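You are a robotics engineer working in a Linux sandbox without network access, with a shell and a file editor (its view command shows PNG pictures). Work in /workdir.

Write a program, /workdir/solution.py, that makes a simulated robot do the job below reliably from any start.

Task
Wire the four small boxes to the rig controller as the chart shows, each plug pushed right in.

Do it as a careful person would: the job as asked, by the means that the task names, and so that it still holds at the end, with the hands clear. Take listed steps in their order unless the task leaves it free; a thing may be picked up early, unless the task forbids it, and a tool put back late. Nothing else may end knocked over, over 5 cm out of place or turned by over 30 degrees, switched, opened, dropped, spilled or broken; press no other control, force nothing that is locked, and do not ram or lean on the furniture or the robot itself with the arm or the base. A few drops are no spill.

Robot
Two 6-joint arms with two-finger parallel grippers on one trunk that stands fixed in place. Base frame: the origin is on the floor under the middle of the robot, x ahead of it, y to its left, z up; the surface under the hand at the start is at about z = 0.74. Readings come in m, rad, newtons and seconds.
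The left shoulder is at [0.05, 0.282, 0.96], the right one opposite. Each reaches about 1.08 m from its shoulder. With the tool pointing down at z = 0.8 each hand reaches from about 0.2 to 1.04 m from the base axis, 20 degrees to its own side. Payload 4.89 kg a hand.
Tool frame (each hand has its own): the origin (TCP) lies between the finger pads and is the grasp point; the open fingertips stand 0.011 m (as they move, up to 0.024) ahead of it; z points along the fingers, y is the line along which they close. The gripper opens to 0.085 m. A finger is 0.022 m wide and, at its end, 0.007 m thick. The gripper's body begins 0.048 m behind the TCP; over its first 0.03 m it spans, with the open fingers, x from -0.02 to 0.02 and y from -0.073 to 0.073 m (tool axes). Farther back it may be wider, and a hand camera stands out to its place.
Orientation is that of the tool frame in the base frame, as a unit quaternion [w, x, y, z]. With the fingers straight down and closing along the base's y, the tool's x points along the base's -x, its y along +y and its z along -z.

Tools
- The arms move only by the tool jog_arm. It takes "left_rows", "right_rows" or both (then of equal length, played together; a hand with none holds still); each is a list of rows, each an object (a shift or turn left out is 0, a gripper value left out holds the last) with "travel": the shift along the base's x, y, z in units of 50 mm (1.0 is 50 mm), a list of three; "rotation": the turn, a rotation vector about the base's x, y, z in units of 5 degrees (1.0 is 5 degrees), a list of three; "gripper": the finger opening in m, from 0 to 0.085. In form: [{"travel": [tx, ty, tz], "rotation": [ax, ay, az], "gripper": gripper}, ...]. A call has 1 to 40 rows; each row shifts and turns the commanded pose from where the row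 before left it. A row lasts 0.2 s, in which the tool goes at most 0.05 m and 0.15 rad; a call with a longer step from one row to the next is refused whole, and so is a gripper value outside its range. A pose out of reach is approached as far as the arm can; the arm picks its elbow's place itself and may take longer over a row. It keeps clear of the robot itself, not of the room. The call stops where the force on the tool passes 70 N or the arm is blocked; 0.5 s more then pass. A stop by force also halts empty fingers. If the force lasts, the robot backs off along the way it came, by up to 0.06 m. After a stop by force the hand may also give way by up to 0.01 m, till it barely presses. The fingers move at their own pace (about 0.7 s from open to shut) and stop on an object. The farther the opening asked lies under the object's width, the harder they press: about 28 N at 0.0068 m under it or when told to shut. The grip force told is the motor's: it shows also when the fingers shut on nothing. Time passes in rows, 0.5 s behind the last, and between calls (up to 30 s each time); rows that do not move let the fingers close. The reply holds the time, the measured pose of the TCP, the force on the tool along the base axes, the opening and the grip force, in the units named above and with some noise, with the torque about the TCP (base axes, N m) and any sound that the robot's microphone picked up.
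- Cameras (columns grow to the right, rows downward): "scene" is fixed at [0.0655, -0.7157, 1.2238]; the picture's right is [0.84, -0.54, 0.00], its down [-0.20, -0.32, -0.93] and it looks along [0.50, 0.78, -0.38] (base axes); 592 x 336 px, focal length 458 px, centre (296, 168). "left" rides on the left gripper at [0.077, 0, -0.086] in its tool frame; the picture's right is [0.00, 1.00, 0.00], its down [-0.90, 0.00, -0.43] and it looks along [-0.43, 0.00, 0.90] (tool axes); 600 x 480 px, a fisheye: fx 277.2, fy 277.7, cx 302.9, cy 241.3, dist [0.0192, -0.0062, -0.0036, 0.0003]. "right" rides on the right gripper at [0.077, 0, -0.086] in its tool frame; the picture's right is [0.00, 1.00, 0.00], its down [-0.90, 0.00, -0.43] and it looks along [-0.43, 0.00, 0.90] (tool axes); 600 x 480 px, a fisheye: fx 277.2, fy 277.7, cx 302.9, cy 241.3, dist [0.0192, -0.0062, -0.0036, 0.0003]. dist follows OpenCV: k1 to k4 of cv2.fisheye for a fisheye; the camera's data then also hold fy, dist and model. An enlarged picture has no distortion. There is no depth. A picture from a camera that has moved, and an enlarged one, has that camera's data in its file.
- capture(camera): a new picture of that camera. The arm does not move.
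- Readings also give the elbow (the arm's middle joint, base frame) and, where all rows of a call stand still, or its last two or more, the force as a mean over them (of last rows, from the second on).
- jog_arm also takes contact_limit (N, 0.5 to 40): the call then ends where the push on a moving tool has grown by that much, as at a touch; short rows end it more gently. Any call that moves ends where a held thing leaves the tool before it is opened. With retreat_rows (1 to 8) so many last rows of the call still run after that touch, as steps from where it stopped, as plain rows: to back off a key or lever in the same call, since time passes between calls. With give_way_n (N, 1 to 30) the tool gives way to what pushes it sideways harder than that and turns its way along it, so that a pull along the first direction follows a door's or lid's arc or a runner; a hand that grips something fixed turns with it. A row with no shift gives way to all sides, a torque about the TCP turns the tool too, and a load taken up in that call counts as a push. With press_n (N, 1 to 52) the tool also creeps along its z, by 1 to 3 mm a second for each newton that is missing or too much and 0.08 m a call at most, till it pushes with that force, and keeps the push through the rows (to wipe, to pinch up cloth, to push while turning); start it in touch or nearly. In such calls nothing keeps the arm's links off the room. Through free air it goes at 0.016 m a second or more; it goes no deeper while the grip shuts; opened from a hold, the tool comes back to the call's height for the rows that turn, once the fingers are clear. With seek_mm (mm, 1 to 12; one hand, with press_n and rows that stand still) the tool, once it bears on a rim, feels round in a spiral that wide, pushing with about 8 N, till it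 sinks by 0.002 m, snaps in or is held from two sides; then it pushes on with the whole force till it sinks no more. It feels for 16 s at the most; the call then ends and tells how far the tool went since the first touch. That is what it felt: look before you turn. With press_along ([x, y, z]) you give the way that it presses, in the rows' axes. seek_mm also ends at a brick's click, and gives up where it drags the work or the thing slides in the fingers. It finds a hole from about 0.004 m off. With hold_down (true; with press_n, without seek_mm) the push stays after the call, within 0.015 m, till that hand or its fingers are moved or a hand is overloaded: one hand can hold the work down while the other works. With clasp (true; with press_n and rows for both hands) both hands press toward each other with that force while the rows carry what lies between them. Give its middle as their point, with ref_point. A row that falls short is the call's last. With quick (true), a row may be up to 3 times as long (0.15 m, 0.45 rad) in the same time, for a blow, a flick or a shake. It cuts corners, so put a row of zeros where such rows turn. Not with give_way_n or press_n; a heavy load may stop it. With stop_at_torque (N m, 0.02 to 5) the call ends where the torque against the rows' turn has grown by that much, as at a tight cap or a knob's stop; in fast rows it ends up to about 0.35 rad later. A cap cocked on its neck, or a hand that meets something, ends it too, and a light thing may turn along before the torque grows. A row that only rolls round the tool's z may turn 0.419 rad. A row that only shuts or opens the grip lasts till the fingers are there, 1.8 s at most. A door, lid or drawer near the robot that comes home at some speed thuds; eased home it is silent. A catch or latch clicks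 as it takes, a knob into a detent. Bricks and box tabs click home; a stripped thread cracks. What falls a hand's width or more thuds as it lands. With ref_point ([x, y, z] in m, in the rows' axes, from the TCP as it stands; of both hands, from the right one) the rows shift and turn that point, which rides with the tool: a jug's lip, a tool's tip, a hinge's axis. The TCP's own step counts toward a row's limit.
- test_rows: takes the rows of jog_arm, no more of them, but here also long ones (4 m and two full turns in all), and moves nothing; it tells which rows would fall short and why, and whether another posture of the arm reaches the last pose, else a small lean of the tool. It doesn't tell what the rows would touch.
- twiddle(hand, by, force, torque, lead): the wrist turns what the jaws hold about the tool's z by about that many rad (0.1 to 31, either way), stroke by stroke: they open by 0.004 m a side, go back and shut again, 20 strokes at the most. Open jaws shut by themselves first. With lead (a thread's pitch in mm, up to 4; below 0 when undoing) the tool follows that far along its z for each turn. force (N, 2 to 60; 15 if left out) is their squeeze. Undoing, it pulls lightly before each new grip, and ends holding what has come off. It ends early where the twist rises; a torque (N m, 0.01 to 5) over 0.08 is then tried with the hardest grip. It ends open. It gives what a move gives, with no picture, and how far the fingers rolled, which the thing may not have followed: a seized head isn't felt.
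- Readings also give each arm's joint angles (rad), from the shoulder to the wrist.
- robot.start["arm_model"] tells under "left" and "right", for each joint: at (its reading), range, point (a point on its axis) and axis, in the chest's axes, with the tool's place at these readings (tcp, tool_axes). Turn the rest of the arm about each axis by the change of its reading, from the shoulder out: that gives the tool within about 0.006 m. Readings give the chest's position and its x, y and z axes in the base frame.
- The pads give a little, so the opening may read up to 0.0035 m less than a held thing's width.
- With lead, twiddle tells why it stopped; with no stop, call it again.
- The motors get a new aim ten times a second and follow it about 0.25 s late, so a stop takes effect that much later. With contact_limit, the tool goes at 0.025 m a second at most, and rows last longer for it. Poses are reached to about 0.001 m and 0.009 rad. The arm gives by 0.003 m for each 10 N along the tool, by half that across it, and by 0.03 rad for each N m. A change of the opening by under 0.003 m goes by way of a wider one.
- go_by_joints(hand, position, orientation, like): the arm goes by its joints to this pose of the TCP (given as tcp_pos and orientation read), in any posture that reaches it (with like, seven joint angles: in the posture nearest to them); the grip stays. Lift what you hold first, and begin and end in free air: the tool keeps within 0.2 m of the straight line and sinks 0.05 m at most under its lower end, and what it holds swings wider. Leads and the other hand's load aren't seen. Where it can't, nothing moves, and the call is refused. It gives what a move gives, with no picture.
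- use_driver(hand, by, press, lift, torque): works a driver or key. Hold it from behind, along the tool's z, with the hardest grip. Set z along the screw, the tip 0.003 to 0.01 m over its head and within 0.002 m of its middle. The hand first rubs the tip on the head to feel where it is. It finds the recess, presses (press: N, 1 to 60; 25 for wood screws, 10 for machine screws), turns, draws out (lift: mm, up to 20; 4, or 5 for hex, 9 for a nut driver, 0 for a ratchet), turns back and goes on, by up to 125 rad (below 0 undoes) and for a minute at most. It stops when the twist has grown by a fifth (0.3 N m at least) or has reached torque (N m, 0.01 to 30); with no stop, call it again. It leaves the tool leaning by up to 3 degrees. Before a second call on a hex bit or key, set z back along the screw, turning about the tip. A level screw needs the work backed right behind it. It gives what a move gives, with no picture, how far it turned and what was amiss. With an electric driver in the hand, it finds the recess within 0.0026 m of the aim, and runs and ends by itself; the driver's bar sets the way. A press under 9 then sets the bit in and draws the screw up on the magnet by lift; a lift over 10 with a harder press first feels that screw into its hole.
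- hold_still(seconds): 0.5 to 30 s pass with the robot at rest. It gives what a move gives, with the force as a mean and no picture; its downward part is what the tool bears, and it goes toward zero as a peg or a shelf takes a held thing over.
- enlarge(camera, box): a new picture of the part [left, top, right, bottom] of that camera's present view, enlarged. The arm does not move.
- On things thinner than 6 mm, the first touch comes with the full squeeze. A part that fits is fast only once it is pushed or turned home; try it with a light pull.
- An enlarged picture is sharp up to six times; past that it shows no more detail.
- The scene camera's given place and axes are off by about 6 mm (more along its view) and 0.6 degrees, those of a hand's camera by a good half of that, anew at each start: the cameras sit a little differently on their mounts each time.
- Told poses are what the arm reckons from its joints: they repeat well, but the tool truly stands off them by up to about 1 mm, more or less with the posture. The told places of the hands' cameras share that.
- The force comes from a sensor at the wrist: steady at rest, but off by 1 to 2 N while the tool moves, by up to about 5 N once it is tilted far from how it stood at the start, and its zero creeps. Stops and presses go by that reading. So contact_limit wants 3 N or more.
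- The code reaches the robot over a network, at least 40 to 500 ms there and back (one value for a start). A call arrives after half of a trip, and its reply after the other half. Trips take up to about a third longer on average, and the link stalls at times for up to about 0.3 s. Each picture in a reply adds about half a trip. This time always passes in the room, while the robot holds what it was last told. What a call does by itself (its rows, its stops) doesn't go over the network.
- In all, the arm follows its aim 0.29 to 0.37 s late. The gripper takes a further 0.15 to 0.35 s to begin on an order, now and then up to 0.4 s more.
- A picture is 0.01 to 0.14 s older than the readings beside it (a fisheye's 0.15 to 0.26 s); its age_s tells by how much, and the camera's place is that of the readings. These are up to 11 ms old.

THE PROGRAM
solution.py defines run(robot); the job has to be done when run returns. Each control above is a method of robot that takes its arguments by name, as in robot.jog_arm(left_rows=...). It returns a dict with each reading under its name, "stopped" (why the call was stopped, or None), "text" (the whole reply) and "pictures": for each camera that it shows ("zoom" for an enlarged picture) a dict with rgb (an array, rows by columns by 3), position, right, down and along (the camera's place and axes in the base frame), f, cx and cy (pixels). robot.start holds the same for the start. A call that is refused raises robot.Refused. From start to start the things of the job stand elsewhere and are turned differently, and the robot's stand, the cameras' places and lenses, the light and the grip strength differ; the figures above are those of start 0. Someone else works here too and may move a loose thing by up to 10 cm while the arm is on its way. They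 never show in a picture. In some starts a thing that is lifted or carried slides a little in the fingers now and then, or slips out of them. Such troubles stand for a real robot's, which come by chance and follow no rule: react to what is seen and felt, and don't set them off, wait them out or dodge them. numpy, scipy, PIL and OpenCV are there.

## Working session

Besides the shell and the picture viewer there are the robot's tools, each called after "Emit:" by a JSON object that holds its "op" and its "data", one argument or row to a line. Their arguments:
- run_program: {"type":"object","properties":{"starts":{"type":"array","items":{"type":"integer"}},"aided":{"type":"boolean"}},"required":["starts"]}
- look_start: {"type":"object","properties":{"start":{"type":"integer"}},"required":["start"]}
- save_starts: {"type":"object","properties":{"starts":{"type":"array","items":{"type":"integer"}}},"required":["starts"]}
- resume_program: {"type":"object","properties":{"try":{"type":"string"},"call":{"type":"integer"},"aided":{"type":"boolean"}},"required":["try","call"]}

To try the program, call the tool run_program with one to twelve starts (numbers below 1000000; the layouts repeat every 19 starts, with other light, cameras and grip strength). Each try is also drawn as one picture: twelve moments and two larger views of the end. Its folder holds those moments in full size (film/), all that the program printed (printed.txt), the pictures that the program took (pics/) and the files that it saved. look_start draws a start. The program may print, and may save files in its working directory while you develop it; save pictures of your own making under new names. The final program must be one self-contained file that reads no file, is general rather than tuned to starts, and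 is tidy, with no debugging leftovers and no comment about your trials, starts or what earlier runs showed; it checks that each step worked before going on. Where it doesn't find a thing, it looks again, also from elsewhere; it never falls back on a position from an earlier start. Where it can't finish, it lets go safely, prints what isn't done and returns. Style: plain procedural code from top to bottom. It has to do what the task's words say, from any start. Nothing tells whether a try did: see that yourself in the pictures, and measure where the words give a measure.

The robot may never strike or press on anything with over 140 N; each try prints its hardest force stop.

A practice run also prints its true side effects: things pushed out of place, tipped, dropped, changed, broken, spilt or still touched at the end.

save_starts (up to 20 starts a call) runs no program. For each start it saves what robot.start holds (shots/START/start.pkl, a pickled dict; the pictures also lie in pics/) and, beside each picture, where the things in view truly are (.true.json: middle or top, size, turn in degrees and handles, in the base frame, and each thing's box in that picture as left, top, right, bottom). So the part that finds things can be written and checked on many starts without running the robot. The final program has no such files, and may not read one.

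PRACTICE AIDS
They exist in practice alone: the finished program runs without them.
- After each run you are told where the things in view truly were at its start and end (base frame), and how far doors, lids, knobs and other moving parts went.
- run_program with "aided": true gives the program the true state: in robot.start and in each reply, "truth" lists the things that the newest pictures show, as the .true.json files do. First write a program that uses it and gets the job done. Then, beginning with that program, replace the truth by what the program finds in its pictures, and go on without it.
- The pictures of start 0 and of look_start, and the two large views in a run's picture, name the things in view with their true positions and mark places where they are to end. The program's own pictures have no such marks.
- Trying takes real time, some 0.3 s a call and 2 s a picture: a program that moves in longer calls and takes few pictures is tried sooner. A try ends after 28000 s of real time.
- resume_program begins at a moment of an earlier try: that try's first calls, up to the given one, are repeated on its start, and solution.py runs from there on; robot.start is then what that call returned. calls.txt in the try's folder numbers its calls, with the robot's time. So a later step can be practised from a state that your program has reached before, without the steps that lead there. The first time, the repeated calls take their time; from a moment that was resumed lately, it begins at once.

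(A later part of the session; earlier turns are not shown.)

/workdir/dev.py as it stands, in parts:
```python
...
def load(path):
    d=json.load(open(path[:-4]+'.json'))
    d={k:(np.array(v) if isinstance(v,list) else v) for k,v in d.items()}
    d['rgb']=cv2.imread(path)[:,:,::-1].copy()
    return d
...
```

Emit:
{"op": "run_program", "data": {
  "starts": [2013,2014,2015,2016,2017,2018,2019,2020,2034,2026,2029,2053],
  "aided": false
}}

```text
start 2013: the program ran to its end; ended at 525 s after 302 calls; force stops 0; side effects: none; picture: runs/023_start2013/film.png
truly, at the start (base frame, m): blue lead middle [0.416, 0.256, 0.743]; blue plug middle [0.525, 0.295, 0.747], turned -92.0 degrees; blue plug middle [0.522, 0.211, 0.747], turned -92.0 degrees; white lead middle [0.36, 0.105, 0.743]; white plug middle [0.459, 0.144, 0.746], turned -92.0 degrees; white plug middle [0.456, 0.06, 0.746], turned -92.0 degrees; green lead middle [0.442, 0.04, 0.745]; green plug middle [0.501, 0.011, 0.747], turned -120.0 degrees; green plug middle [0.542, 0.084, 0.747], turned -120.0 degrees; orange lead middle [0.382, -0.215, 0.743]; orange plug middle [0.467, -0.279, 0.746], turned -104.0 degrees; orange plug middle [0.487, -0.198, 0.746], turned -104.0 degrees; diffuser ring middle [0.498, -0.4, 0.746], turned -90.0 degrees; green light board middle [0.392, -0.402, 0.76], turned -90.0 degrees; sensor barrel middle [0.498, -0.48, 0.761], turned -90.0 degrees; blue light board middle [0.392, -0.45, 0.76], turned -90.0 degrees
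truly, at the end (base frame, m): blue lead middle [0.47, 0.172, 0.766]; blue plug middle [0.567, 0.27, 0.78], turned -90.0 degrees; blue plug middle [0.567, 0.075, 0.78], turned -90.0 degrees; white lead middle [0.466, 0.114, 0.763]; white plug middle [0.556, 0.193, 0.781], turned -90.0 degrees; white plug middle [0.556, 0.035, 0.78], turned -91.0 degrees; green lead middle [0.483, -0.109, 0.771]; green plug middle [0.558, -0.163, 0.78], turned -90.0 degrees; green plug middle [0.558, -0.005, 0.78], turned -90.0 degrees; orange lead middle [0.466, -0.163, 0.761]; orange plug middle [0.557, -0.24, 0.78], turned -90.0 degrees; orange plug middle [0.557, -0.085, 0.78], turned -90.0 degrees; blue light board middle [0.392, -0.45, 0.76], turned -90.0 degrees; red light board middle [0.392, -0.498, 0.76], turned -90.0 degrees; green light board middle [0.392, -0.402, 0.76], turned -90.0 degrees; sensor barrel middle [0.498, -0.48, 0.761], turned -90.0 degrees
Done: all eight plugs are right in.

start 2014: the program ran to its end; ended at 507 s after 305 calls; force stops 0; side effects: none; picture: runs/023_start2014/film.png
truly, at the start (base frame, m): blue lead middle [0.334, 0.149, 0.743]; blue plug middle [0.393, 0.248, 0.747], turned -52.0 degrees; blue plug middle [0.445, 0.182, 0.747], turned -52.0 degrees; white lead middle [0.305, 0.072, 0.744]; white plug middle [0.404, 0.114, 0.746], turned -89.0 degrees; white plug middle [0.403, 0.03, 0.746], turned -92.0 degrees; green lead middle [0.388, -0.026, 0.743]; green plug middle [0.484, -0.061, 0.747], turned -94.0 degrees; green plug middle [0.49, 0.023, 0.747], turned -94.0 degrees; orange lead middle [0.369, -0.135, 0.743]; orange plug middle [0.427, -0.224, 0.746], turned -123.0 degrees; orange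 plug middle [0.473, -0.154, 0.746], turned -123.0 degrees; diffuser ring middle [0.448, -0.4, 0.746], turned -90.0 degrees; wiring chart middle [0.782, 0.079, 0.873], turned -96.0 degrees; green light board middle [0.342, -0.402, 0.76], turned -90.0 degrees; sensor barrel middle [0.448, -0.48, 0.761], turned -90.0 degrees
truly, at the end (base frame, m): blue lead middle [0.42, 0.172, 0.764]; blue plug middle [0.517, 0.27, 0.78], turned -90.0 degrees; blue plug middle [0.517, 0.075, 0.78], turned -90.0 degrees; white lead middle [0.416, 0.114, 0.761]; white plug middle [0.506, 0.193, 0.78], turned -90.0 degrees; white plug middle [0.506, 0.035, 0.78], turned -90.0 degrees; green lead middle [0.416, -0.094, 0.763]; green plug middle [0.509, -0.163, 0.78], turned -90.0 degrees; green plug middle [0.509, -0.005, 0.78], turned -90.0 degrees; orange lead middle [0.415, -0.163, 0.761]; orange plug middle [0.507, -0.24, 0.78], turned -90.0 degrees; orange plug middle [0.507, -0.085, 0.78], turned -90.0 degrees; sensor barrel middle [0.448, -0.48, 0.761], turned -90.0 degrees; blue light board middle [0.342, -0.45, 0.76], turned -90.0 degrees; green light board middle [0.342, -0.402, 0.76], turned -90.0 degrees; red light board middle [0.342, -0.498, 0.76], turned -90.0 degrees
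Done: all eight plugs are right in.

start 2015: the program ran to its end; ended at 597 s after 337 calls; force stops 0; side effects: none; picture: runs/023_start2015/film.png
truly, at the start (base frame, m): blue lead middle [0.339, 0.259, 0.743]; blue plug middle [0.454, 0.245, 0.747], turned -118.0 degrees; blue plug middle [0.415, 0.171, 0.747], turned -118.0 degrees; white lead middle [0.387, 0.142, 0.743]; white plug middle [0.491, 0.121, 0.746], turned -125.0 degrees; white plug middle [0.444, 0.052, 0.746], turned -125.0 degrees; green lead middle [0.422, -0.091, 0.744]; green plug middle [0.528, -0.084, 0.747], turned -62.0 degrees; green plug middle [0.492, -0.007, 0.747], turned -63.0 degrees; orange lead middle [0.37, -0.179, 0.743]; orange plug middle [0.461, -0.233, 0.746], turned -97.0 degrees; orange plug middle [0.472, -0.148, 0.747], turned -99.0 degrees; diffuser ring middle [0.498, -0.4, 0.746], turned -90.0 degrees; sensor barrel middle [0.498, -0.48, 0.761], turned -90.0 degrees; green light board middle [0.392, -0.402, 0.76], turned -90.0 degrees; wiring chart middle [0.835, -0.031, 0.873], turned -82.0 degrees
truly, at the end (base frame, m): blue lead middle [0.47, 0.172, 0.766]; blue plug middle [0.567, 0.27, 0.78], turned -90.0 degrees; blue plug middle [0.567, 0.075, 0.78], turned -90.0 degrees; white lead middle [0.466, 0.114, 0.763]; white plug middle [0.556, 0.193, 0.781], turned -89.0 degrees; white plug middle [0.556, 0.035, 0.78], turned -90.0 degrees; green lead middle [0.465, -0.084, 0.765]; green plug middle [0.559, -0.163, 0.78], turned -90.0 degrees; green plug middle [0.559, -0.005, 0.78], turned -90.0 degrees; orange lead middle [0.465, -0.163, 0.762]; orange plug middle [0.557, -0.24, 0.78], turned -90.0 degrees; orange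 plug middle [0.557, -0.085, 0.78], turned -90.0 degrees; blue light board middle [0.392, -0.45, 0.76], turned -90.0 degrees; green light board middle [0.392, -0.402, 0.76], turned -90.0 degrees; red light board middle [0.392, -0.498, 0.76], turned -90.0 degrees; sensor barrel middle [0.498, -0.48, 0.761], turned -90.0 degrees
Done: all eight plugs are right in.

start 2016: the program ran to its end; ended at 507 s after 285 calls; force stops 0; side effects: none; picture: runs/023_start2016/film.png
truly, at the start (base frame, m): blue lead middle [0.438, 0.268, 0.743]; blue plug middle [0.526, 0.344, 0.747], turned -70.0 degrees; blue plug middle [0.554, 0.265, 0.747], turned -70.0 degrees; white lead middle [0.423, 0.141, 0.743]; white plug middle [0.515, 0.194, 0.746], turned -84.0 degrees; white plug middle [0.524, 0.11, 0.746], turned -84.0 degrees; green lead middle [0.491, -0.04, 0.743]; green plug middle [0.597, -0.02, 0.747], turned -57.0 degrees; green plug middle [0.551, 0.05, 0.747], turned -57.0 degrees; orange lead middle [0.473, -0.223, 0.743]; orange plug middle [0.579, -0.239, 0.746], turned -75.0 degrees; orange plug middle [0.557, -0.158, 0.746], turned -75.0 degrees; diffuser ring middle [0.548, -0.35, 0.746], turned -90.0 degrees; green light board middle [0.442, -0.352, 0.76], turned -90.0 degrees; blue light board middle [0.442, -0.4, 0.76], turned -90.0 degrees; sensor barrel middle [0.548, -0.43, 0.761], turned -90.0 degrees
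truly, at the end (base frame, m): blue lead middle [0.52, 0.222, 0.765]; blue plug middle [0.617, 0.32, 0.78], turned -90.0 degrees; blue plug middle [0.617, 0.125, 0.78], turned -90.0 degrees; white lead middle [0.516, 0.164, 0.762]; white plug middle [0.606, 0.243, 0.78], turned -90.0 degrees; white plug middle [0.606, 0.085, 0.78], turned -90.0 degrees; green lead middle [0.515, -0.034, 0.764]; green plug middle [0.608, -0.113, 0.78], turned -90.0 degrees; green plug middle [0.608, 0.045, 0.78], turned -90.0 degrees; orange lead middle [0.514, -0.113, 0.767]; orange plug middle [0.606, -0.19, 0.781], turned -90.0 degrees; orange plug middle [0.606, -0.035, 0.781], turned -90.0 degrees; red light board middle [0.442, -0.448, 0.76], turned -90.0 degrees; blue light board middle [0.442, -0.4, 0.76], turned -90.0 degrees; green light board middle [0.442, -0.352, 0.76], turned -90.0 degrees; camera module middle [0.433, -0.525, 0.751], turned -85.0 degrees
Done: all eight plugs are right in.

start 2017: the program ran to its end; ended at 521 s after 302 calls; force stops 0; side effects: none; picture: runs/023_start2017/film.png
truly, at the start (base frame, m): blue lead middle [0.364, 0.264, 0.743]; blue plug middle [0.471, 0.309, 0.747], turned -88.0 degrees; blue plug middle [0.474, 0.225, 0.747], turned -88.0 degrees; white lead middle [0.379, 0.106, 0.743]; white plug middle [0.47, 0.16, 0.746], turned -83.0 degrees; white plug middle [0.481, 0.077, 0.746], turned -83.0 degrees; green lead middle [0.395, -0.02, 0.743]; green plug middle [0.495, -0.062, 0.747], turned -90.0 degrees; green plug middle [0.494, 0.022, 0.747], turned -90.0 degrees; orange lead middle [0.343, -0.214, 0.743]; orange plug middle [0.449, -0.224, 0.746], turned -72.0 degrees; orange plug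 middle [0.423, -0.144, 0.746], turned -72.0 degrees; wiring chart middle [0.761, 0.067, 0.873], turned -86.0 degrees; diffuser ring middle [0.448, -0.4, 0.746], turned -90.0 degrees; sensor leaflet middle [0.667, -0.6, 0.873], turned -90.0 degrees; sensor barrel middle [0.448, -0.48, 0.761], turned -90.0 degrees
truly, at the end (base frame, m): blue lead middle [0.42, 0.172, 0.765]; blue plug middle [0.517, 0.27, 0.78], turned -90.0 degrees; blue plug middle [0.517, 0.075, 0.78], turned -90.0 degrees; white lead middle [0.416, 0.114, 0.763]; white plug middle [0.506, 0.193, 0.781], turned -90.0 degrees; white plug middle [0.506, 0.035, 0.78], turned -90.0 degrees; green lead middle [0.416, -0.084, 0.761]; green plug middle [0.509, -0.163, 0.78], turned -90.0 degrees; green plug middle [0.509, -0.005, 0.78], turned -90.0 degrees; orange lead middle [0.415, -0.163, 0.763]; orange plug middle [0.507, -0.24, 0.78], turned -90.0 degrees; orange plug middle [0.507, -0.085, 0.78], turned -90.0 degrees; sensor barrel middle [0.448, -0.48, 0.761], turned -90.0 degrees; green light board middle [0.342, -0.402, 0.76], turned -90.0 degrees; red light board middle [0.342, -0.498, 0.76], turned -90.0 degrees; diffuser ring middle [0.448, -0.4, 0.746], turned -90.0 degrees
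Done: all eight plugs are right in.

start 2018: the program ran to its end; ended at 602 s after 319 calls; force stops 0; side effects: none; picture: runs/023_start2018/film.png
truly, at the start (base frame, m): blue lead middle [0.271, 0.312, 0.743]; blue plug middle [0.386, 0.302, 0.747], turned -116.0 degrees; blue plug middle [0.349, 0.227, 0.747], turned -116.0 degrees; white lead middle [0.347, 0.072, 0.743]; white plug middle [0.412, 0.156, 0.746], turned -61.0 degrees; white plug middle [0.452, 0.082, 0.746], turned -61.0 degrees; green lead middle [0.377, -0.038, 0.743]; green plug middle [0.483, -0.058, 0.747], turned -78.0 degrees; green plug middle [0.465, 0.024, 0.747], turned -78.0 degrees; orange lead middle [0.378, -0.191, 0.743]; orange plug middle [0.479, -0.225, 0.746], turned -85.0 degrees; orange plug middle [0.472, -0.141, 0.746], turned -85.0 degrees; wiring chart middle [0.777, 0.025, 0.873], turned -99.0 degrees; diffuser ring middle [0.448, -0.35, 0.746], turned -90.0 degrees; green light board middle [0.342, -0.352, 0.76], turned -90.0 degrees; door lever middle [0.972, 0.611, 1.021], turned to -0.0 degrees (shut 0.0, open 40.0)
truly, at the end (base frame, m): blue lead middle [0.42, 0.223, 0.766]; blue plug middle [0.517, 0.32, 0.78], turned -90.0 degrees; blue plug middle [0.517, 0.125, 0.78], turned -90.0 degrees; white lead middle [0.416, 0.165, 0.764]; white plug middle [0.506, 0.243, 0.781], turned -90.0 degrees; white plug middle [0.506, 0.085, 0.781], turned -91.0 degrees; green lead middle [0.416, -0.034, 0.763]; green plug middle [0.508, -0.113, 0.78], turned -90.0 degrees; green plug middle [0.508, 0.045, 0.78], turned -90.0 degrees; orange lead middle [0.414, -0.113, 0.765]; orange plug middle [0.507, -0.19, 0.78], turned -90.0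 degrees; orange plug middle [0.507, -0.035, 0.78], turned -90.0 degrees; sensor barrel middle [0.448, -0.43, 0.761], turned -90.0 degrees; red light board middle [0.342, -0.448, 0.76], turned -90.0 degrees; blue light board middle [0.342, -0.4, 0.76], turned -90.0 degrees; green light board middle [0.342, -0.352, 0.76], turned -90.0 degrees
truly, parts that move: door lever turns from 0 (shut) to 40 (open) degrees: -0 at the start, -0 to -0 on the way, -0 at the end
Done: all eight plugs are right in.

start 2019: the program ran to its end; ended at 1746 s after 1118 calls; force stops 0; side effects: none; picture: runs/023_start2019/film.png
truly, at the start (base frame, m): blue lead middle [0.287, 0.239, 0.743]; blue plug middle [0.353, 0.335, 0.747], turned -56.0 degrees; blue plug middle [0.4, 0.265, 0.747], turned -56.0 degrees; white lead middle [0.31, 0.032, 0.743]; white plug middle [0.404, 0.081, 0.746], turned -86.0 degrees; white plug middle [0.41, -0.003, 0.746], turned -86.0 degrees; green lead middle [0.282, -0.006, 0.744]; green plug middle [0.383, -0.048, 0.747], turned -88.0 degrees; green plug middle [0.379, 0.037, 0.747], turned -90.0 degrees; orange lead middle [0.261, -0.155, 0.743]; orange plug middle [0.366, -0.178, 0.746], turned -79.0 degrees; orange plug middle [0.35, -0.096, 0.746], turned -79.0 degrees; wiring chart middle [0.723, 0.074, 0.873], turned -85.0 degrees
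truly, at the end (base frame, m): blue lead middle [0.377, 0.21, 0.765]; blue plug middle [0.467, 0.32, 0.78], turned -90.0 degrees; blue plug middle [0.467, 0.125, 0.78], turned -90.0 degrees; white lead middle [0.369, 0.173, 0.758]; white plug middle [0.456, 0.242, 0.78], turned -88.0 degrees; white plug middle [0.405, 0.068, 0.749], turned 53.0 degrees; green lead middle [0.366, -0.025, 0.783]; green plug middle [0.458, 0.045, 0.781], turned 91.0 degrees; green plug middle [0.458, -0.113, 0.781], turned -90.0 degrees; orange lead middle [0.365, -0.113, 0.764]; orange plug middle [0.457, -0.19, 0.78], turned -90.0 degrees; orange plug middle [0.457, -0.035, 0.78], turned -90.0 degrees; sensor barrel middle [0.398, -0.43, 0.761], turned -90.0 degrees; red light board middle [0.292, -0.448, 0.76], turned -90.0 degrees; sensor leaflet middle [0.617, -0.55, 0.873], turned -90.0 degrees; diffuser ring middle [0.398, -0.35, 0.746], turned -90.0 degrees
Not done: no plug is seen to be right in at C

start 2020: the program ran to its end; ended at 1236 s after 736 calls; force stops 0; side effects: none; picture: runs/023_start2020/film.png
truly, at the start (base frame, m): blue lead middle [0.299, 0.297, 0.743]; blue plug middle [0.396, 0.36, 0.747], turned -78.0 degrees; blue plug middle [0.414, 0.278, 0.747], turned -78.0 degrees; white lead middle [0.325, 0.18, 0.743]; white plug middle [0.43, 0.163, 0.746], turned -123.0 degrees; white plug middle [0.385, 0.092, 0.746], turned -123.0 degrees; green lead middle [0.262, -0.046, 0.743]; green plug middle [0.367, -0.066, 0.747], turned -78.0 degrees; green plug middle [0.35, 0.016, 0.747], turned -78.0 degrees; orange lead middle [0.299, -0.182, 0.743]; orange plug middle [0.4, -0.216, 0.746], turned -85.0 degrees; orange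 plug middle [0.393, -0.132, 0.746], turned -85.0 degrees; wiring chart middle [0.767, 0.108, 0.873], turned -93.0 degrees; diffuser ring middle [0.398, -0.35, 0.746], turned -90.0 degrees; sensor barrel middle [0.398, -0.43, 0.761], turned -90.0 degrees
truly, at the end (base frame, m): blue lead middle [0.37, 0.223, 0.764]; blue plug middle [0.467, 0.32, 0.78], turned -90.0 degrees; blue plug middle [0.467, 0.125, 0.78], turned -90.0 degrees; white lead middle [0.366, 0.165, 0.762]; white plug middle [0.456, 0.243, 0.78], turned -90.0 degrees; white plug middle [0.456, 0.085, 0.78], turned -91.0 degrees; green lead middle [0.366, -0.034, 0.763]; green plug middle [0.459, -0.113, 0.78], turned -90.0 degrees; green plug middle [0.458, 0.045, 0.78], turned -90.0 degrees; orange lead middle [0.365, -0.112, 0.761]; orange plug middle [0.457, -0.19, 0.78], turned -91.0 degrees; orange plug middle [0.457, -0.035, 0.78], turned -90.0 degrees; sensor barrel middle [0.398, -0.43, 0.761], turned -90.0 degrees; red light board middle [0.292, -0.448, 0.76], turned -90.0 degrees; sensor leaflet middle [0.617, -0.55, 0.873], turned -90.0 degrees; diffuser ring middle [0.398, -0.35, 0.746], turned -90.0 degrees
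Done: all eight plugs are right in.

start 2034: the program ran to its end; ended at 611 s after 336 calls; force stops 0; side effects: none; picture: runs/023_start2034/film.png
truly, at the start (base frame, m): blue lead middle [0.339, 0.259, 0.743]; blue plug middle [0.454, 0.245, 0.747], turned -118.0 degrees; blue plug middle [0.415, 0.171, 0.747], turned -118.0 degrees; white lead middle [0.387, 0.142, 0.743]; white plug middle [0.491, 0.121, 0.746], turned -125.0 degrees; white plug middle [0.444, 0.052, 0.746], turned -125.0 degrees; green lead middle [0.422, -0.091, 0.744]; green plug middle [0.528, -0.084, 0.747], turned -62.0 degrees; green plug middle [0.492, -0.007, 0.747], turned -63.0 degrees; orange lead middle [0.37, -0.179, 0.743]; orange plug middle [0.461, -0.233, 0.746], turned -97.0 degrees; orange plug middle [0.472, -0.148, 0.747], turned -99.0 degrees; wiring chart middle [0.835, -0.031, 0.873], turned -82.0 degrees; diffuser ring middle [0.498, -0.4, 0.746], turned -90.0 degrees; green light board middle [0.392, -0.402, 0.76], turned -90.0 degrees
truly, at the end (base frame, m): blue lead middle [0.47, 0.173, 0.766]; blue plug middle [0.567, 0.27, 0.78], turned -90.0 degrees; blue plug middle [0.567, 0.075, 0.78], turned -90.0 degrees; white lead middle [0.465, 0.114, 0.764]; white plug middle [0.556, 0.193, 0.78], turned -90.0 degrees; white plug middle [0.556, 0.035, 0.781], turned -90.0 degrees; green lead middle [0.465, -0.084, 0.765]; green plug middle [0.558, -0.163, 0.78], turned -90.0 degrees; green plug middle [0.559, -0.005, 0.78], turned -90.0 degrees; orange lead middle [0.465, -0.163, 0.763]; orange plug middle [0.557, -0.24, 0.78], turned -90.0 degrees; orange plug middle [0.557, -0.085, 0.78], turned -90.0 degrees; blue light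 board middle [0.392, -0.45, 0.76], turned -90.0 degrees; red light board middle [0.392, -0.498, 0.76], turned -90.0 degrees; green light board middle [0.392, -0.402, 0.76], turned -90.0 degrees; sensor barrel middle [0.498, -0.48, 0.761], turned -90.0 degrees
Done: all eight plugs are right in.

start 2026: the program ran to its end; ended at 725 s after 376 calls; force stops 0; side effects: none; picture: runs/023_start2026/film.png
truly, at the start (base frame, m): blue lead middle [0.297, 0.234, 0.742]; blue plug middle [0.399, 0.289, 0.747], turned -83.0 degrees; blue plug middle [0.41, 0.205, 0.748], turned -83.0 degrees; white lead middle [0.409, 0.208, 0.743]; white plug middle [0.506, 0.27, 0.746], turned -99.0 degrees; white plug middle [0.494, 0.187, 0.746], turned -99.0 degrees; green lead middle [0.397, 0.043, 0.743]; green plug middle [0.496, 0.0, 0.747], turned -90.0 degrees; green plug middle [0.496, 0.084, 0.747], turned -91.0 degrees; orange lead middle [0.359, -0.026, 0.744]; orange plug middle [0.465, -0.039, 0.746], turned -73.0 degrees; orange plug middle [0.441, 0.042, 0.747], turned -74.0 degrees; diffuser ring middle [0.498, -0.3, 0.746], turned -90.0 degrees; green light board middle [0.392, -0.302, 0.76], turned -90.0 degrees; sensor barrel middle [0.498, -0.38, 0.761], turned -90.0 degrees; blue light board middle [0.392, -0.35, 0.76], turned -90.0 degrees
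truly, at the end (base frame, m): blue lead middle [0.47, 0.274, 0.765]; blue plug middle [0.567, 0.37, 0.78], turned -90.0 degrees; blue plug middle [0.567, 0.175, 0.78], turned -90.0 degrees; white lead middle [0.471, 0.194, 0.762]; white plug middle [0.556, 0.293, 0.78], turned -90.0 degrees; white plug middle [0.556, 0.135, 0.78], turned -90.0 degrees; green lead middle [0.466, 0.016, 0.761]; green plug middle [0.559, -0.063, 0.78], turned -90.0 degrees; green plug middle [0.559, 0.095, 0.78], turned -90.0 degrees; orange lead middle [0.465, -0.062, 0.762]; orange plug middle [0.557, -0.14, 0.78], turned -90.0 degrees; orange plug middle [0.557, 0.015, 0.78], turned -90.0 degrees; red light board middle [0.392, -0.398, 0.76], turned -90.0 degrees; camera module middle [0.383, -0.475, 0.751], turned -85.0 degrees; blue light board middle [0.392, -0.35, 0.76], turned -90.0 degrees; sensor barrel middle [0.498, -0.38, 0.761], turned -90.0 degrees
Done: all eight plugs are right in.

start 2029: the program ran to its end; ended at 707 s after 397 calls; force stops 0; side effects: none; picture: runs/023_start2029/film.png
truly, at the start (base frame, m): blue lead middle [0.304, 0.14, 0.744]; blue plug middle [0.412, 0.179, 0.747], turned -93.0 degrees; blue plug middle [0.412, 0.094, 0.747], turned -91.0 degrees; white lead middle [0.36, 0.198, 0.743]; white plug middle [0.465, 0.216, 0.746], turned -104.0 degrees; white plug middle [0.445, 0.134, 0.746], turned -103.0 degrees; green lead middle [0.363, -0.036, 0.743]; green plug middle [0.455, -0.092, 0.747], turned -98.0 degrees; green plug middle [0.468, -0.009, 0.747], turned -99.0 degrees; orange lead middle [0.262, -0.088, 0.743]; orange plug middle [0.347, -0.153, 0.746], turned -104.0 degrees; orange plug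 middle [0.367, -0.071, 0.747], turned -105.0 degrees; wiring chart middle [0.764, 0.004, 0.873], turned -96.0 degrees; door lever middle [0.972, 0.561, 1.021], turned to -0.0 degrees (shut 0.0, open 40.0); diffuser ring middle [0.448, -0.4, 0.746], turned -90.0 degrees; green light board middle [0.342, -0.402, 0.76], turned -90.0 degrees
truly, at the end (base frame, m): blue lead middle [0.423, 0.16, 0.767]; blue plug middle [0.517, 0.27, 0.78], turned -90.0 degrees; blue plug middle [0.517, 0.075, 0.78], turned -90.0 degrees; white lead middle [0.419, 0.131, 0.762]; white plug middle [0.506, 0.193, 0.78], turned -90.0 degrees; white plug middle [0.506, 0.035, 0.78], turned -90.0 degrees; green lead middle [0.416, -0.084, 0.762]; green plug middle [0.508, -0.163, 0.78], turned -90.0 degrees; green plug middle [0.509, -0.005, 0.78], turned -90.0 degrees; orange lead middle [0.415, -0.163, 0.763]; orange plug middle [0.507, -0.24, 0.78], turned -90.0 degrees; orange plug middle [0.507, -0.085, 0.78], turned -90.0 degrees; sensor barrel middle [0.448, -0.48, 0.761], turned -90.0 degrees; blue light board middle [0.342, -0.45, 0.76], turned -90.0 degrees; green light board middle [0.342, -0.402, 0.76], turned -90.0 degrees; red light board middle [0.342, -0.498, 0.76], turned -90.0 degrees
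truly, parts that move: door lever turns from 0 (shut) to 40 (open) degrees: -0 at the start, -0 to -0 on the way, -0 at the end
Done: all eight plugs are right in.

start 2053: the program ran to its end; ended at 734 s after 339 calls; force stops 0; side effects: none; picture: runs/023_start2053/film.png
truly, at the start (base frame, m): blue lead middle [0.339, 0.259, 0.743]; blue plug middle [0.454, 0.245, 0.747], turned -118.0 degrees; blue plug middle [0.415, 0.171, 0.747], turned -118.0 degrees; white lead middle [0.387, 0.142, 0.743]; white plug middle [0.491, 0.121, 0.746], turned -125.0 degrees; white plug middle [0.444, 0.052, 0.746], turned -125.0 degrees; green lead middle [0.422, -0.091, 0.744]; green plug middle [0.528, -0.084, 0.747], turned -62.0 degrees; green plug middle [0.492, -0.007, 0.747], turned -63.0 degrees; orange lead middle [0.37, -0.179, 0.743]; orange plug middle [0.461, -0.233, 0.746], turned -97.0 degrees; orange plug middle [0.472, -0.148, 0.747], turned -99.0 degrees; diffuser ring middle [0.498, -0.4, 0.746], turned -90.0 degrees; green light board middle [0.392, -0.402, 0.76], turned -90.0 degrees; sensor barrel middle [0.498, -0.48, 0.761], turned -90.0 degrees; blue light board middle [0.392, -0.45, 0.76], turned -90.0 degrees
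truly, at the end (base frame, m): blue lead middle [0.47, 0.173, 0.765]; blue plug middle [0.567, 0.27, 0.78], turned -90.0 degrees; blue plug middle [0.567, 0.075, 0.78], turned -90.0 degrees; white lead middle [0.466, 0.114, 0.763]; white plug middle [0.557, 0.193, 0.78], turned -90.0 degrees; white plug middle [0.556, 0.035, 0.78], turned -90.0 degrees; green lead middle [0.465, -0.084, 0.765]; green plug middle [0.559, -0.163, 0.78], turned -90.0 degrees; green plug middle [0.558, -0.005, 0.78], turned -90.0 degrees; orange lead middle [0.465, -0.163, 0.763]; orange plug middle [0.557, -0.24, 0.78], turned -90.0 degrees; orange plug middle [0.557, -0.085, 0.78], turned -90.0 degrees; blue light board middle [0.392, -0.45, 0.76], turned -90.0 degrees; green light board middle [0.392, -0.402, 0.76], turned -90.0 degrees; red light board middle [0.392, -0.498, 0.76], turned -90.0 degrees; sensor barrel middle [0.498, -0.48, 0.761], turned -90.0 degrees
Done: all eight plugs are right in.
```

```bash
cd /workdir && cmp solution.py old/final_b.py && echo same
ls runs/023_start2019/pics | wc -l; ls runs/023_start2019/pics | head -60; head -c 3000 runs/023_start2019/calls.txt; cat runs/023_start2019/printed.txt; cat dbg.py; cat t_rep.py; cat mkresume.py
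```

```text
same
602
000_left.json
000_left.png
000_right.json
000_right.png
000_scene.json
000_scene.png
003_left.json
003_left.png
004_right.json
004_right.png
011_zoom.json
011_zoom.png
013_zoom.json
013_zoom.png
016_zoom.json
016_zoom.png
019_zoom.json
019_zoom.png
021_zoom.json
021_zoom.png
024_zoom.json
024_zoom.png
027_zoom.json
027_zoom.png
029_zoom.json
029_zoom.png
032_zoom.json
032_zoom.png
035_zoom.json
035_zoom.png
038_zoom.json
038_zoom.png
040_zoom.json
040_zoom.png
045_zoom.json
045_zoom.png
047_zoom.json
047_zoom.png
051_zoom.json
051_zoom.png
053_zoom.json
053_zoom.png
055_zoom.json
055_zoom.png
059_zoom.json
059_zoom.png
061_zoom.json
061_zoom.png
063_zoom.json
063_zoom.png
067_zoom.json
067_zoom.png
069_zoom.json
069_zoom.png
073_zoom.json
073_zoom.png
075_zoom.json
075_zoom.png
080_zoom.json
080_zoom.png
1 2.3 s jog_arm
2 4.5 s jog_arm
3 4.6 s capture
4 4.7 s capture
5 7.5 s jog_arm
6 10.2 s jog_arm
7 12.5 s jog_arm
8 13.5 s hold_still
9 13.7 s enlarge
10 14.8 s hold_still
11 14.9 s enlarge
12 17.2 s jog_arm
13 18.3 s hold_still
14 18.3 s enlarge
15 19.4 s hold_still
16 19.5 s enlarge
17 20.6 s hold_still
18 20.6 s enlarge
19 22.9 s jog_arm
20 24.0 s hold_still
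21 24.0 s enlarge
22 25.1 s hold_still
23 25.2 s enlarge
24 26.3 s hold_still
25 26.4 s enlarge
26 28.7 s jog_arm
27 29.7 s hold_still
28 29.8 s enlarge
29 30.9 s hold_still
30 30.9 s enlarge
31 33.0 s jog_arm
32 34.1 s hold_still
33 34.3 s enlarge
34 35.4 s hold_still
35 35.5 s enlarge
36 40.2 s jog_arm
37 42.9 s jog_arm
38 43.9 s hold_still
39 44.0 s enlarge
40 45.1 s hold_still
41 45.1 s enlarge
42 47.4 s jog_arm
43 48.5 s hold_still
44 48.6 s enlarge
45 49.7 s hold_still
46 49.7 s enlarge
47 50.8 s hold_still
48 50.9 s enlarge
49 53.2 s jog_arm
50 54.2 s hold_still
51 54.3 s enlarge
52 55.4 s hold_still
53 55.5 s enlarge
54 56.5 s hold_still
55 56.6 s enlarge
56 59.0 s jog_arm
57 60.1 s hold_still
58 60.1 s enlarge
59 61.2 s hold_still
60 61.3 s enlarge
61 63.4 s jog_arm
62 64.5 s hold_still
63 64.6 s enlarge
64 65.7 s hold_still
65 65.7 s enlarge
66 71.1 s jog_arm
67 75.0 s jog_arm
68 76.0 s hold_still
69 76.1 s enlarge
70 77.2 s hold_still
71 77.2 s enlarge
72 85.0 s jog_arm
73 85.0 s test_rows
74 88.5 s jog_arm
75 89.6 s hold_still
76 89.6 s enlarge
77 90.6 s jog_arm
78 93.5 s jog_arm
79 94.8 s jog_arm
80 103.7 s jog_arm
81 104.9 s jog_arm
82 106.6 s jog_arm
83 109.5 s jog_arm
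84 110.6 s hold_still
85 110.7 s enlarge
86 111.8 s hold_still
87 111.9 s enlarge
88 117.1 s jog_arm
89 117.2 s test_rows
90 120.1 s jog_arm
91 121.1 s hold_still
92 121.2 s enlarge
93 122.1 s jog_arm
94 125.2 s jog_arm
95 126.5 s jog_arm
96 135.5 s jog_arm
97 136.8 s jog_arm
98 138.5 s jog_arm
99 141.3 s jog_arm
100 142.4 s hold_still
101 142.5 s enlarge
102 143.5 s hold_still
103 143.6 s enlarge
104 149.9 s jog_arm
105 150.0 s test_rows
106 153.5 s jog_arm
107 154.5 s hold_still
108 154.6 s enlarge
109 155.6 s jog_arm
110 158.4 s jog_arm
111 159.9 s jog_arm
112 169.1 s jog_arm
113 170.2 s jog_arm
114 176.8 s jog_arm
115 180.2 s jog_arm
116 182.3 s jog_arm
117 183.6 s jog_arm
118 185.3 s jog_arm
119 186.7 s jog_arm
120 187.8 s hold_still
121 187.8 s enlarge
122 190.4 s jog_arm
123 191.4 s hold_still
124 191.5 s enlarge
125 192.6 s hold_still
126 192.6 s enlarge
127 198.5 s jog_arm
128 198.6 s test_rows
129 201.4 s jog_arm
130 202.5 s hold_still
131 202.6 s enlarge
132 203.5 s jog_arm
133 206.4 s jog_arm
134 207.9 s jog_arm
135 215.0 s jog_arm
136 216.1 s jog_arm
137 220.3 s jog_arm
138 223.8 s jog_arm
139 225.8 s jog_arm
140 227.5 s jog_arm
141 229.2 s jog_arm
142 230.7 s jog_arm
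143 231.7 s hold_still
144 231.8 s enlarge
145 234.9 s jog_arm
146 236.0 s hold_still
147 236.0 s enlarge
148 237.2 s hold_still
149 237.2 s enlarge
150 243.7 s jog_arm
151 243.7 s test_rows
152 247.3 s jog_arm
153 248.4 s hold_stillNot done: no plug is seen to be right in at C


import pickle, time
LOG = open("log.txt", "w")
DATA = {"zooms": [], "surveys": 0}
def log(*a, quiet=False):
    if not quiet:
        print(*[np.round(np.asarray(x, float), 4).tolist() if isinstance(x, (np.ndarray, float, np.floating, tuple)) else x for x in a], file=LOG, flush=True)
def note(hand, options):
    r = hand.reply
    extra = [l[:110] for l in r["text"].split("\n") if not l.startswith(("left", "right", "chest", "t:", "stops so far"))]
    if extra or "press_n" in options:
        log("      jog", r["t"], tool_pose(hand)[0], "F", reading(hand, "force"), reading(hand, "opening"), extra)
def true_plugs(hand, reply):
    out = []
    for x in reply.get("truth", []):
        if "plug" in x["name"]:
            c = x["name"].split()[0]; yaw = np.radians(x["yaw"] + 90)
            p = (np.array(x["centre"]) + np.r_[heading(yaw), 0] * (0.005 - LEADS[c]["pin"] / 2) - hand.origin) @ hand.frame
            out.append((c, np.r_[p, wrapped(yaw)], x["tilt"], x["foot_top_z"]))
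    return out
def keep(hand, reply):
    import sys
    pic = placed(hand, reply["pictures"]["zoom"])
    who = sys._getframe(2).f_code.co_name
    DATA["zooms"].append(dict({k: v for k, v in pic.items() if k != "rgb"}, truth=true_plugs(hand, reply), who=who, hand=hand.name, tcp=tool_pose(hand)[0], t=hand.reply["t"]))
    pickle.dump(DATA, open("data.pkl", "wb"))
def tag(**k):
    DATA["zooms"][-1].update(k); pickle.dump(DATA, open("data.pkl", "wb"))
def err(label, colour, place):
    T = [t for t in DATA["zooms"][-1]["truth"] if t[0] == colour]
    if T:
        t = min(T, key=lambda t: np.linalg.norm(t[1][:3] - np.array(place[:3])))
        log("      true-" + label, np.round((t[1][:3] - np.array(place[:3])) @ turned(place[3]) * 1000, 1), round(float(np.degrees(wrapped(t[1][3] - place[3]))), 1), "tilt", t[2], "thick", round((t[3][1] - t[3][0]) * 1000))
def draw(hand, tiles, maps, leads):
    ground = plane(*[corner + MAP_STEP * np.arange(n) for corner, n in zip(MAP_CORNER, MAP_SHAPE)], MAP_Z)
    im = np.hstack([sample(t["rgb"], project(t, g)) for t, g in zip(tiles, np.split(ground, 2, axis=1))])[..., ::-1].copy()
    sc = np.clip(sum(maps[c][..., None] * np.array(k) for c, k in zip(LEADS, [(200, 60, 0), (150, 150, 150), (0, 150, 0), (0, 90, 200)])), 0, 255).astype(np.uint8)
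    for lead in leads.values():
        if lead:
            flat = at_height(lead.line[:, :2], tiles[0]["position"], lead.line[:, 2], MAP_Z)
            cv2.polylines(sc, [np.int32((flat - MAP_CORNER)[:, ::-1] / MAP_STEP)], False, (0, 255, 255), 1)
    cv2.imwrite("s%02d.jpg" % DATA["surveys"], np.vstack([im[::-1, ::-1], sc[::-1, ::-1]]))
    log("survey", DATA["surveys"], hand.reply["t"], " ".join("?" if l is None else l.colour[0] + str([("in" if not is_lying(e) else (round(e[0] * 1000), round(e[1] * 1000), round(np.degrees(e[3])))) for e in l.ends]).replace(" ", "") + ("L%d" if l.seen else "UNSEEN%d") % (1000 * np.linalg.norm(np.diff(l.line[PLUG_POINTS:-PLUG_POINTS, :3], axis=0), axis=1).sum()) for l in map(leads.get, LEADS)))
    DATA["surveys"] += 1
def wrapped(angle):
    return (angle + np.pi) % (2 * np.pi) - np.pi
# t_rep.py RUN [first last]: the present planner's choices at the states of a logged try
import sys,re,io
argv=sys.argv
exec(open('off.py').read())
def states(run):
    Z=[z for z in zooms(run) if z['who']=='survey']
    L=re.sub(r"np.float64\((.*?)\)",r"\1",open(run+'/log.txt').read()).splitlines()
    origin=np.array(eval([l for l in L if 'origin' in l][-1].split('origin')[1])); hist=[]; out=[]
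    for l in L:
        w=l.split()
        if w[0]=='survey':
            n=int(w[1]); filled=set()
            for c,t in zip(LEADS,w[3:]):
                if t!='?':
                    for e,p in enumerate(eval(t[1:t.index(']')+1])):
                        if p=='in': filled.add(LEADS[c]['sockets'][e])
        if w[0]=='MOVE':
            c,e=w[1],int(w[2]); pl=home_place(LEADS[c]['sockets'][e]) if w[3]=='in' else tuple(eval(l[l.index('['):]))
            out.append((n,Z[2*n:2*n+2],filled,list(hist),origin,(c,e,pl))); hist.append((c,e,pl))
    return out
def name(st): return st[0][0]+str(st[1])+('@%d,%d'%(st[2][0]*1000,st[2][1]*1000) if is_lying(st[2]) else '')
def choose(st):
    global LOG
    n,tiles,filled,hist,origin,step=st
    LOG=io.StringIO()
    maps,eye=lead_maps([rgb(t) for t in tiles]),tiles[0]['position']
    leads={c:l for c in LEADS if (l:=read_lead(maps,eye,c,filled))}; under=read_crossings(maps,eye,leads)
    ch=plugging_moves(leads)+helping_moves(leads,hist,origin); opts=[]
    for key in sorted({(m[0],m[1],is_lying(m[2])) for m in ch}):
        if '-a' not in argv and key[0] in('blue','white') and '-l' not in argv: continue
        LOG=io.StringIO(); b=best_move(leads,under,[m for m in ch if (m[0],m[1],is_lying(m[2]))==key],hist)
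        opts.append((float(LOG.getvalue().split()[-1]),name(b)))
    return '%d was %s | '%(n,name(step))+' '.join('%s:%.1f'%(b,c) for c,b in sorted(opts))
if __name__=='__main__':
    for st in states('runs/'+argv[1]):
        if str(st[0]) in argv[2:]: print(choose(st))
# mkresume.py RUN face_x mid_y FILLED... : writes resume.py with calibration refitted from the run's pictures
import sys,json
argv=sys.argv; sys.argv=['x']
exec(open('t_sock.py').read().split('if __name__')[0])
run_,ox,oy=argv[1],float(argv[2]),float(argv[3])
F=sorted(glob.glob(run_+'/pics/*_zoom.png'),key=lambda f:int(os.path.basename(f).split('_')[0]))
views=((0.25, 0.04, -30, 25), (0.16, 0.08, 0, 0), (0.14, 0.04, 0, 38),(0.10, 0.04, 30, 15), (0.07, 0.03, 0, 15))
out={};k=0;O=np.array([ox,oy,0.74])
for h,side in (('left',1),('right',-1)):
    pics=[]
    for y,back,yaw,tilt in views:
        for n in (("FORCE","CAMERA","B") if side>0 else ("STOP","GRIPPER","F")):
            if abs(SOCKET_Y[n]-side*y)<0.14:
                j=json.load(open(F[k][:-4]+'.json'))
                pics.append((n,dict(j,rgb=cv2.imread(F[k])[...,::-1],position=np.array(j['position'])-O,axes=np.column_stack([j['right'],j['down'],j['along']]),tool=tool_axes(np.radians(side*yaw),np.radians(tilt))))); k+=1
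    f=fit_rig(pics); out[h]=((O+f[:3]).tolist(),float(f[3]),f[4:].tolist())
open('resume.py','w').write('''

def run(robot):
    CAL=%r
    robot.start["pictures"]={n:robot.capture(camera=n)["pictures"][n] for n in ("left","right")}
    hands=[new_hand(robot,"left",1),new_hand(robot,"right",-1)]
    for h in hands:
        h.origin,h.frame,h.mount=np.array(CAL[h.name][0]),turned(CAL[h.name][1]),np.array(CAL[h.name][2])
    for h in hands: park(h)
    print(wire(hands,{n:0.0 for n in %r}))
    for h in hands: park(h)
'''%(out,argv[4:]))
```

View /workdir/runs/023_start2019/film.png

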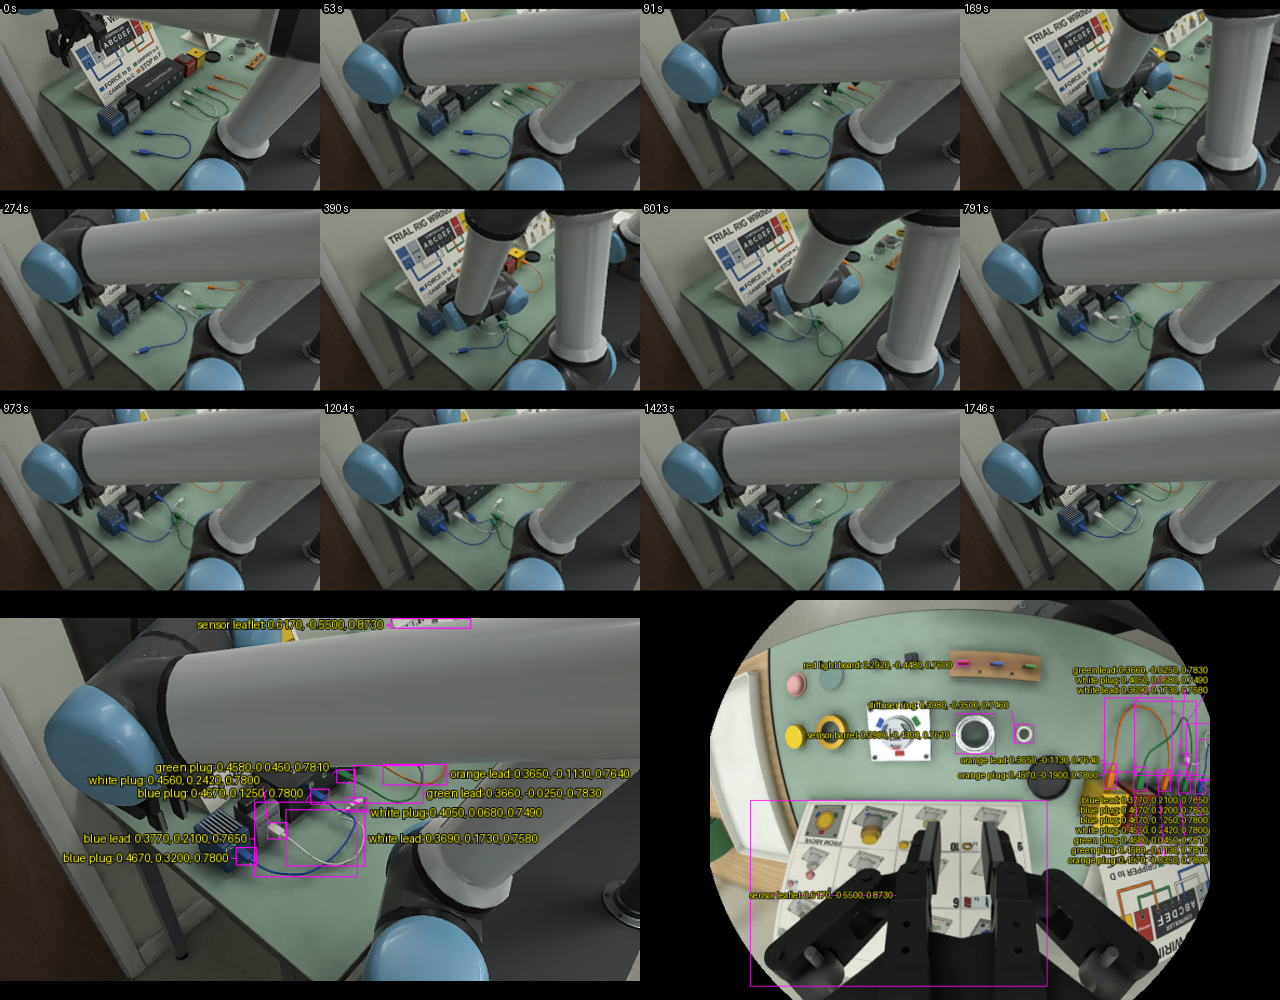

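```bash
cd /workdir && cat off.py; cat mo.py; cat runs/023_start2019/pics/069_zoom.json; python - <<'E'
import glob,json,os
F=sorted(glob.glob('runs/023_start2019/pics/*_zoom.json'),key=lambda f:int(os.path.basename(f).split('_')[0]))
import numpy as np
for f in F[22:60]:
    j=json.load(open(f)); print(os.path.basename(f), np.round(j['position'],3), round(j['f']))
E
```

```text
import os,pickle,time,sys,glob
src=''.join(open('/workdir/'+p).read() for p in ('p1.py','dbg.py','p2.py','p3.py','p4.py','p5.py'))
os.chdir('/workdir/v'); exec(src); LOG=sys.stdout; os.chdir('/workdir')
def zooms(run):
    Z=pickle.load(open(run+'/data.pkl','rb'))['zooms']; F=sorted(glob.glob(run+'/pics/*_zoom.png'),key=lambda f:int(os.path.basename(f).split('_')[0]))
    for z,f in zip(Z,F): z['file']=f
    return [z for z in Z if 'file' in z]
def rgb(z): return dict(z,rgb=cv2.imread(z['file'])[...,::-1])
def runs(tags): return sorted(sum([glob.glob(f'runs/{t}*') for t in tags],[]))
import cv2,numpy as np,glob,sys
F=sorted(glob.glob('/workdir/runs/%s/s*.jpg'%sys.argv[1]))[int(sys.argv[2]):int(sys.argv[3])]
x0=350 if len(sys.argv)<5 else int(sys.argv[4])
T=[]
for f in F:
    im=cv2.imread(f)[:250,x0:x0+320]; cv2.putText(im,f[-7:-4],(3,240),0,0.7,(0,0,255),2); T.append(im)
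T+=[T[0]*0]*(-len(T)%5)
cv2.imwrite('/workdir/v/m.jpg',np.vstack([np.hstack(T[i:i+5]) for i in range(0,len(T),5)]))
{"position": [0.3537, 0.0118, 0.9382], "right": [0.5009, 0.8655, 0.0033], "down": [0.6542, -0.3811, 0.6533], "along": [0.5666, -0.325, -0.7571], "f": 1610.8, "cx": 153.0, "cy": 338.5, "age_s": 0.186}073_zoom.json [ 0.352 -0.006  0.937] 1236
075_zoom.json [ 0.352 -0.006  0.937] 1583
080_zoom.json [0.338 0.065 1.241] 272
083_zoom.json [0.338 0.065 1.241] 271
089_zoom.json [0.277 0.037 0.903] 918
101_zoom.json [0.337 0.066 1.241] 272
103_zoom.json [0.337 0.066 1.241] 271
109_zoom.json [ 0.282 -0.049  0.904] 919
120_zoom.json [0.337 0.066 1.241] 273
123_zoom.json [0.337 0.066 1.241] 271
129_zoom.json [0.311 0.202 0.903] 913
144_zoom.json [0.437 0.126 0.99 ] 946
148_zoom.json [0.335 0.064 1.241] 271
150_zoom.json [0.335 0.064 1.241] 272
156_zoom.json [ 0.268 -0.197  0.903] 919
171_zoom.json [ 0.44  -0.19   0.991] 913
174_zoom.json [0.339 0.065 1.242] 273
176_zoom.json [0.339 0.065 1.242] 271
182_zoom.json [0.302 0.088 0.903] 913
192_zoom.json [0.336 0.064 1.241] 271
194_zoom.json [0.336 0.064 1.241] 272
200_zoom.json [ 0.267 -0.147  0.902] 920
215_zoom.json [ 0.439 -0.034  0.991] 914
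218_zoom.json [0.338 0.065 1.241] 272
220_zoom.json [0.338 0.065 1.242] 271
227_zoom.json [0.264 0.081 0.897] 913
241_zoom.json [0.436 0.242 0.99 ] 943
245_zoom.json [0.336 0.065 1.242] 271
247_zoom.json [0.336 0.065 1.242] 272
252_zoom.json [0.338 0.078 0.903] 913
262_zoom.json [0.336 0.064 1.241] 272
264_zoom.json [0.336 0.064 1.24 ] 272
267_zoom.json [0.395 0.165 1.276] 274
269_zoom.json [0.395 0.165 1.276] 412
272_zoom.json [ 0.296 -0.035  1.276] 414
275_zoom.json [ 0.296 -0.035  1.276] 270
282_zoom.json [0.335 0.243 0.924] 913
293_zoom.json [0.437 0.244 0.991] 950
```

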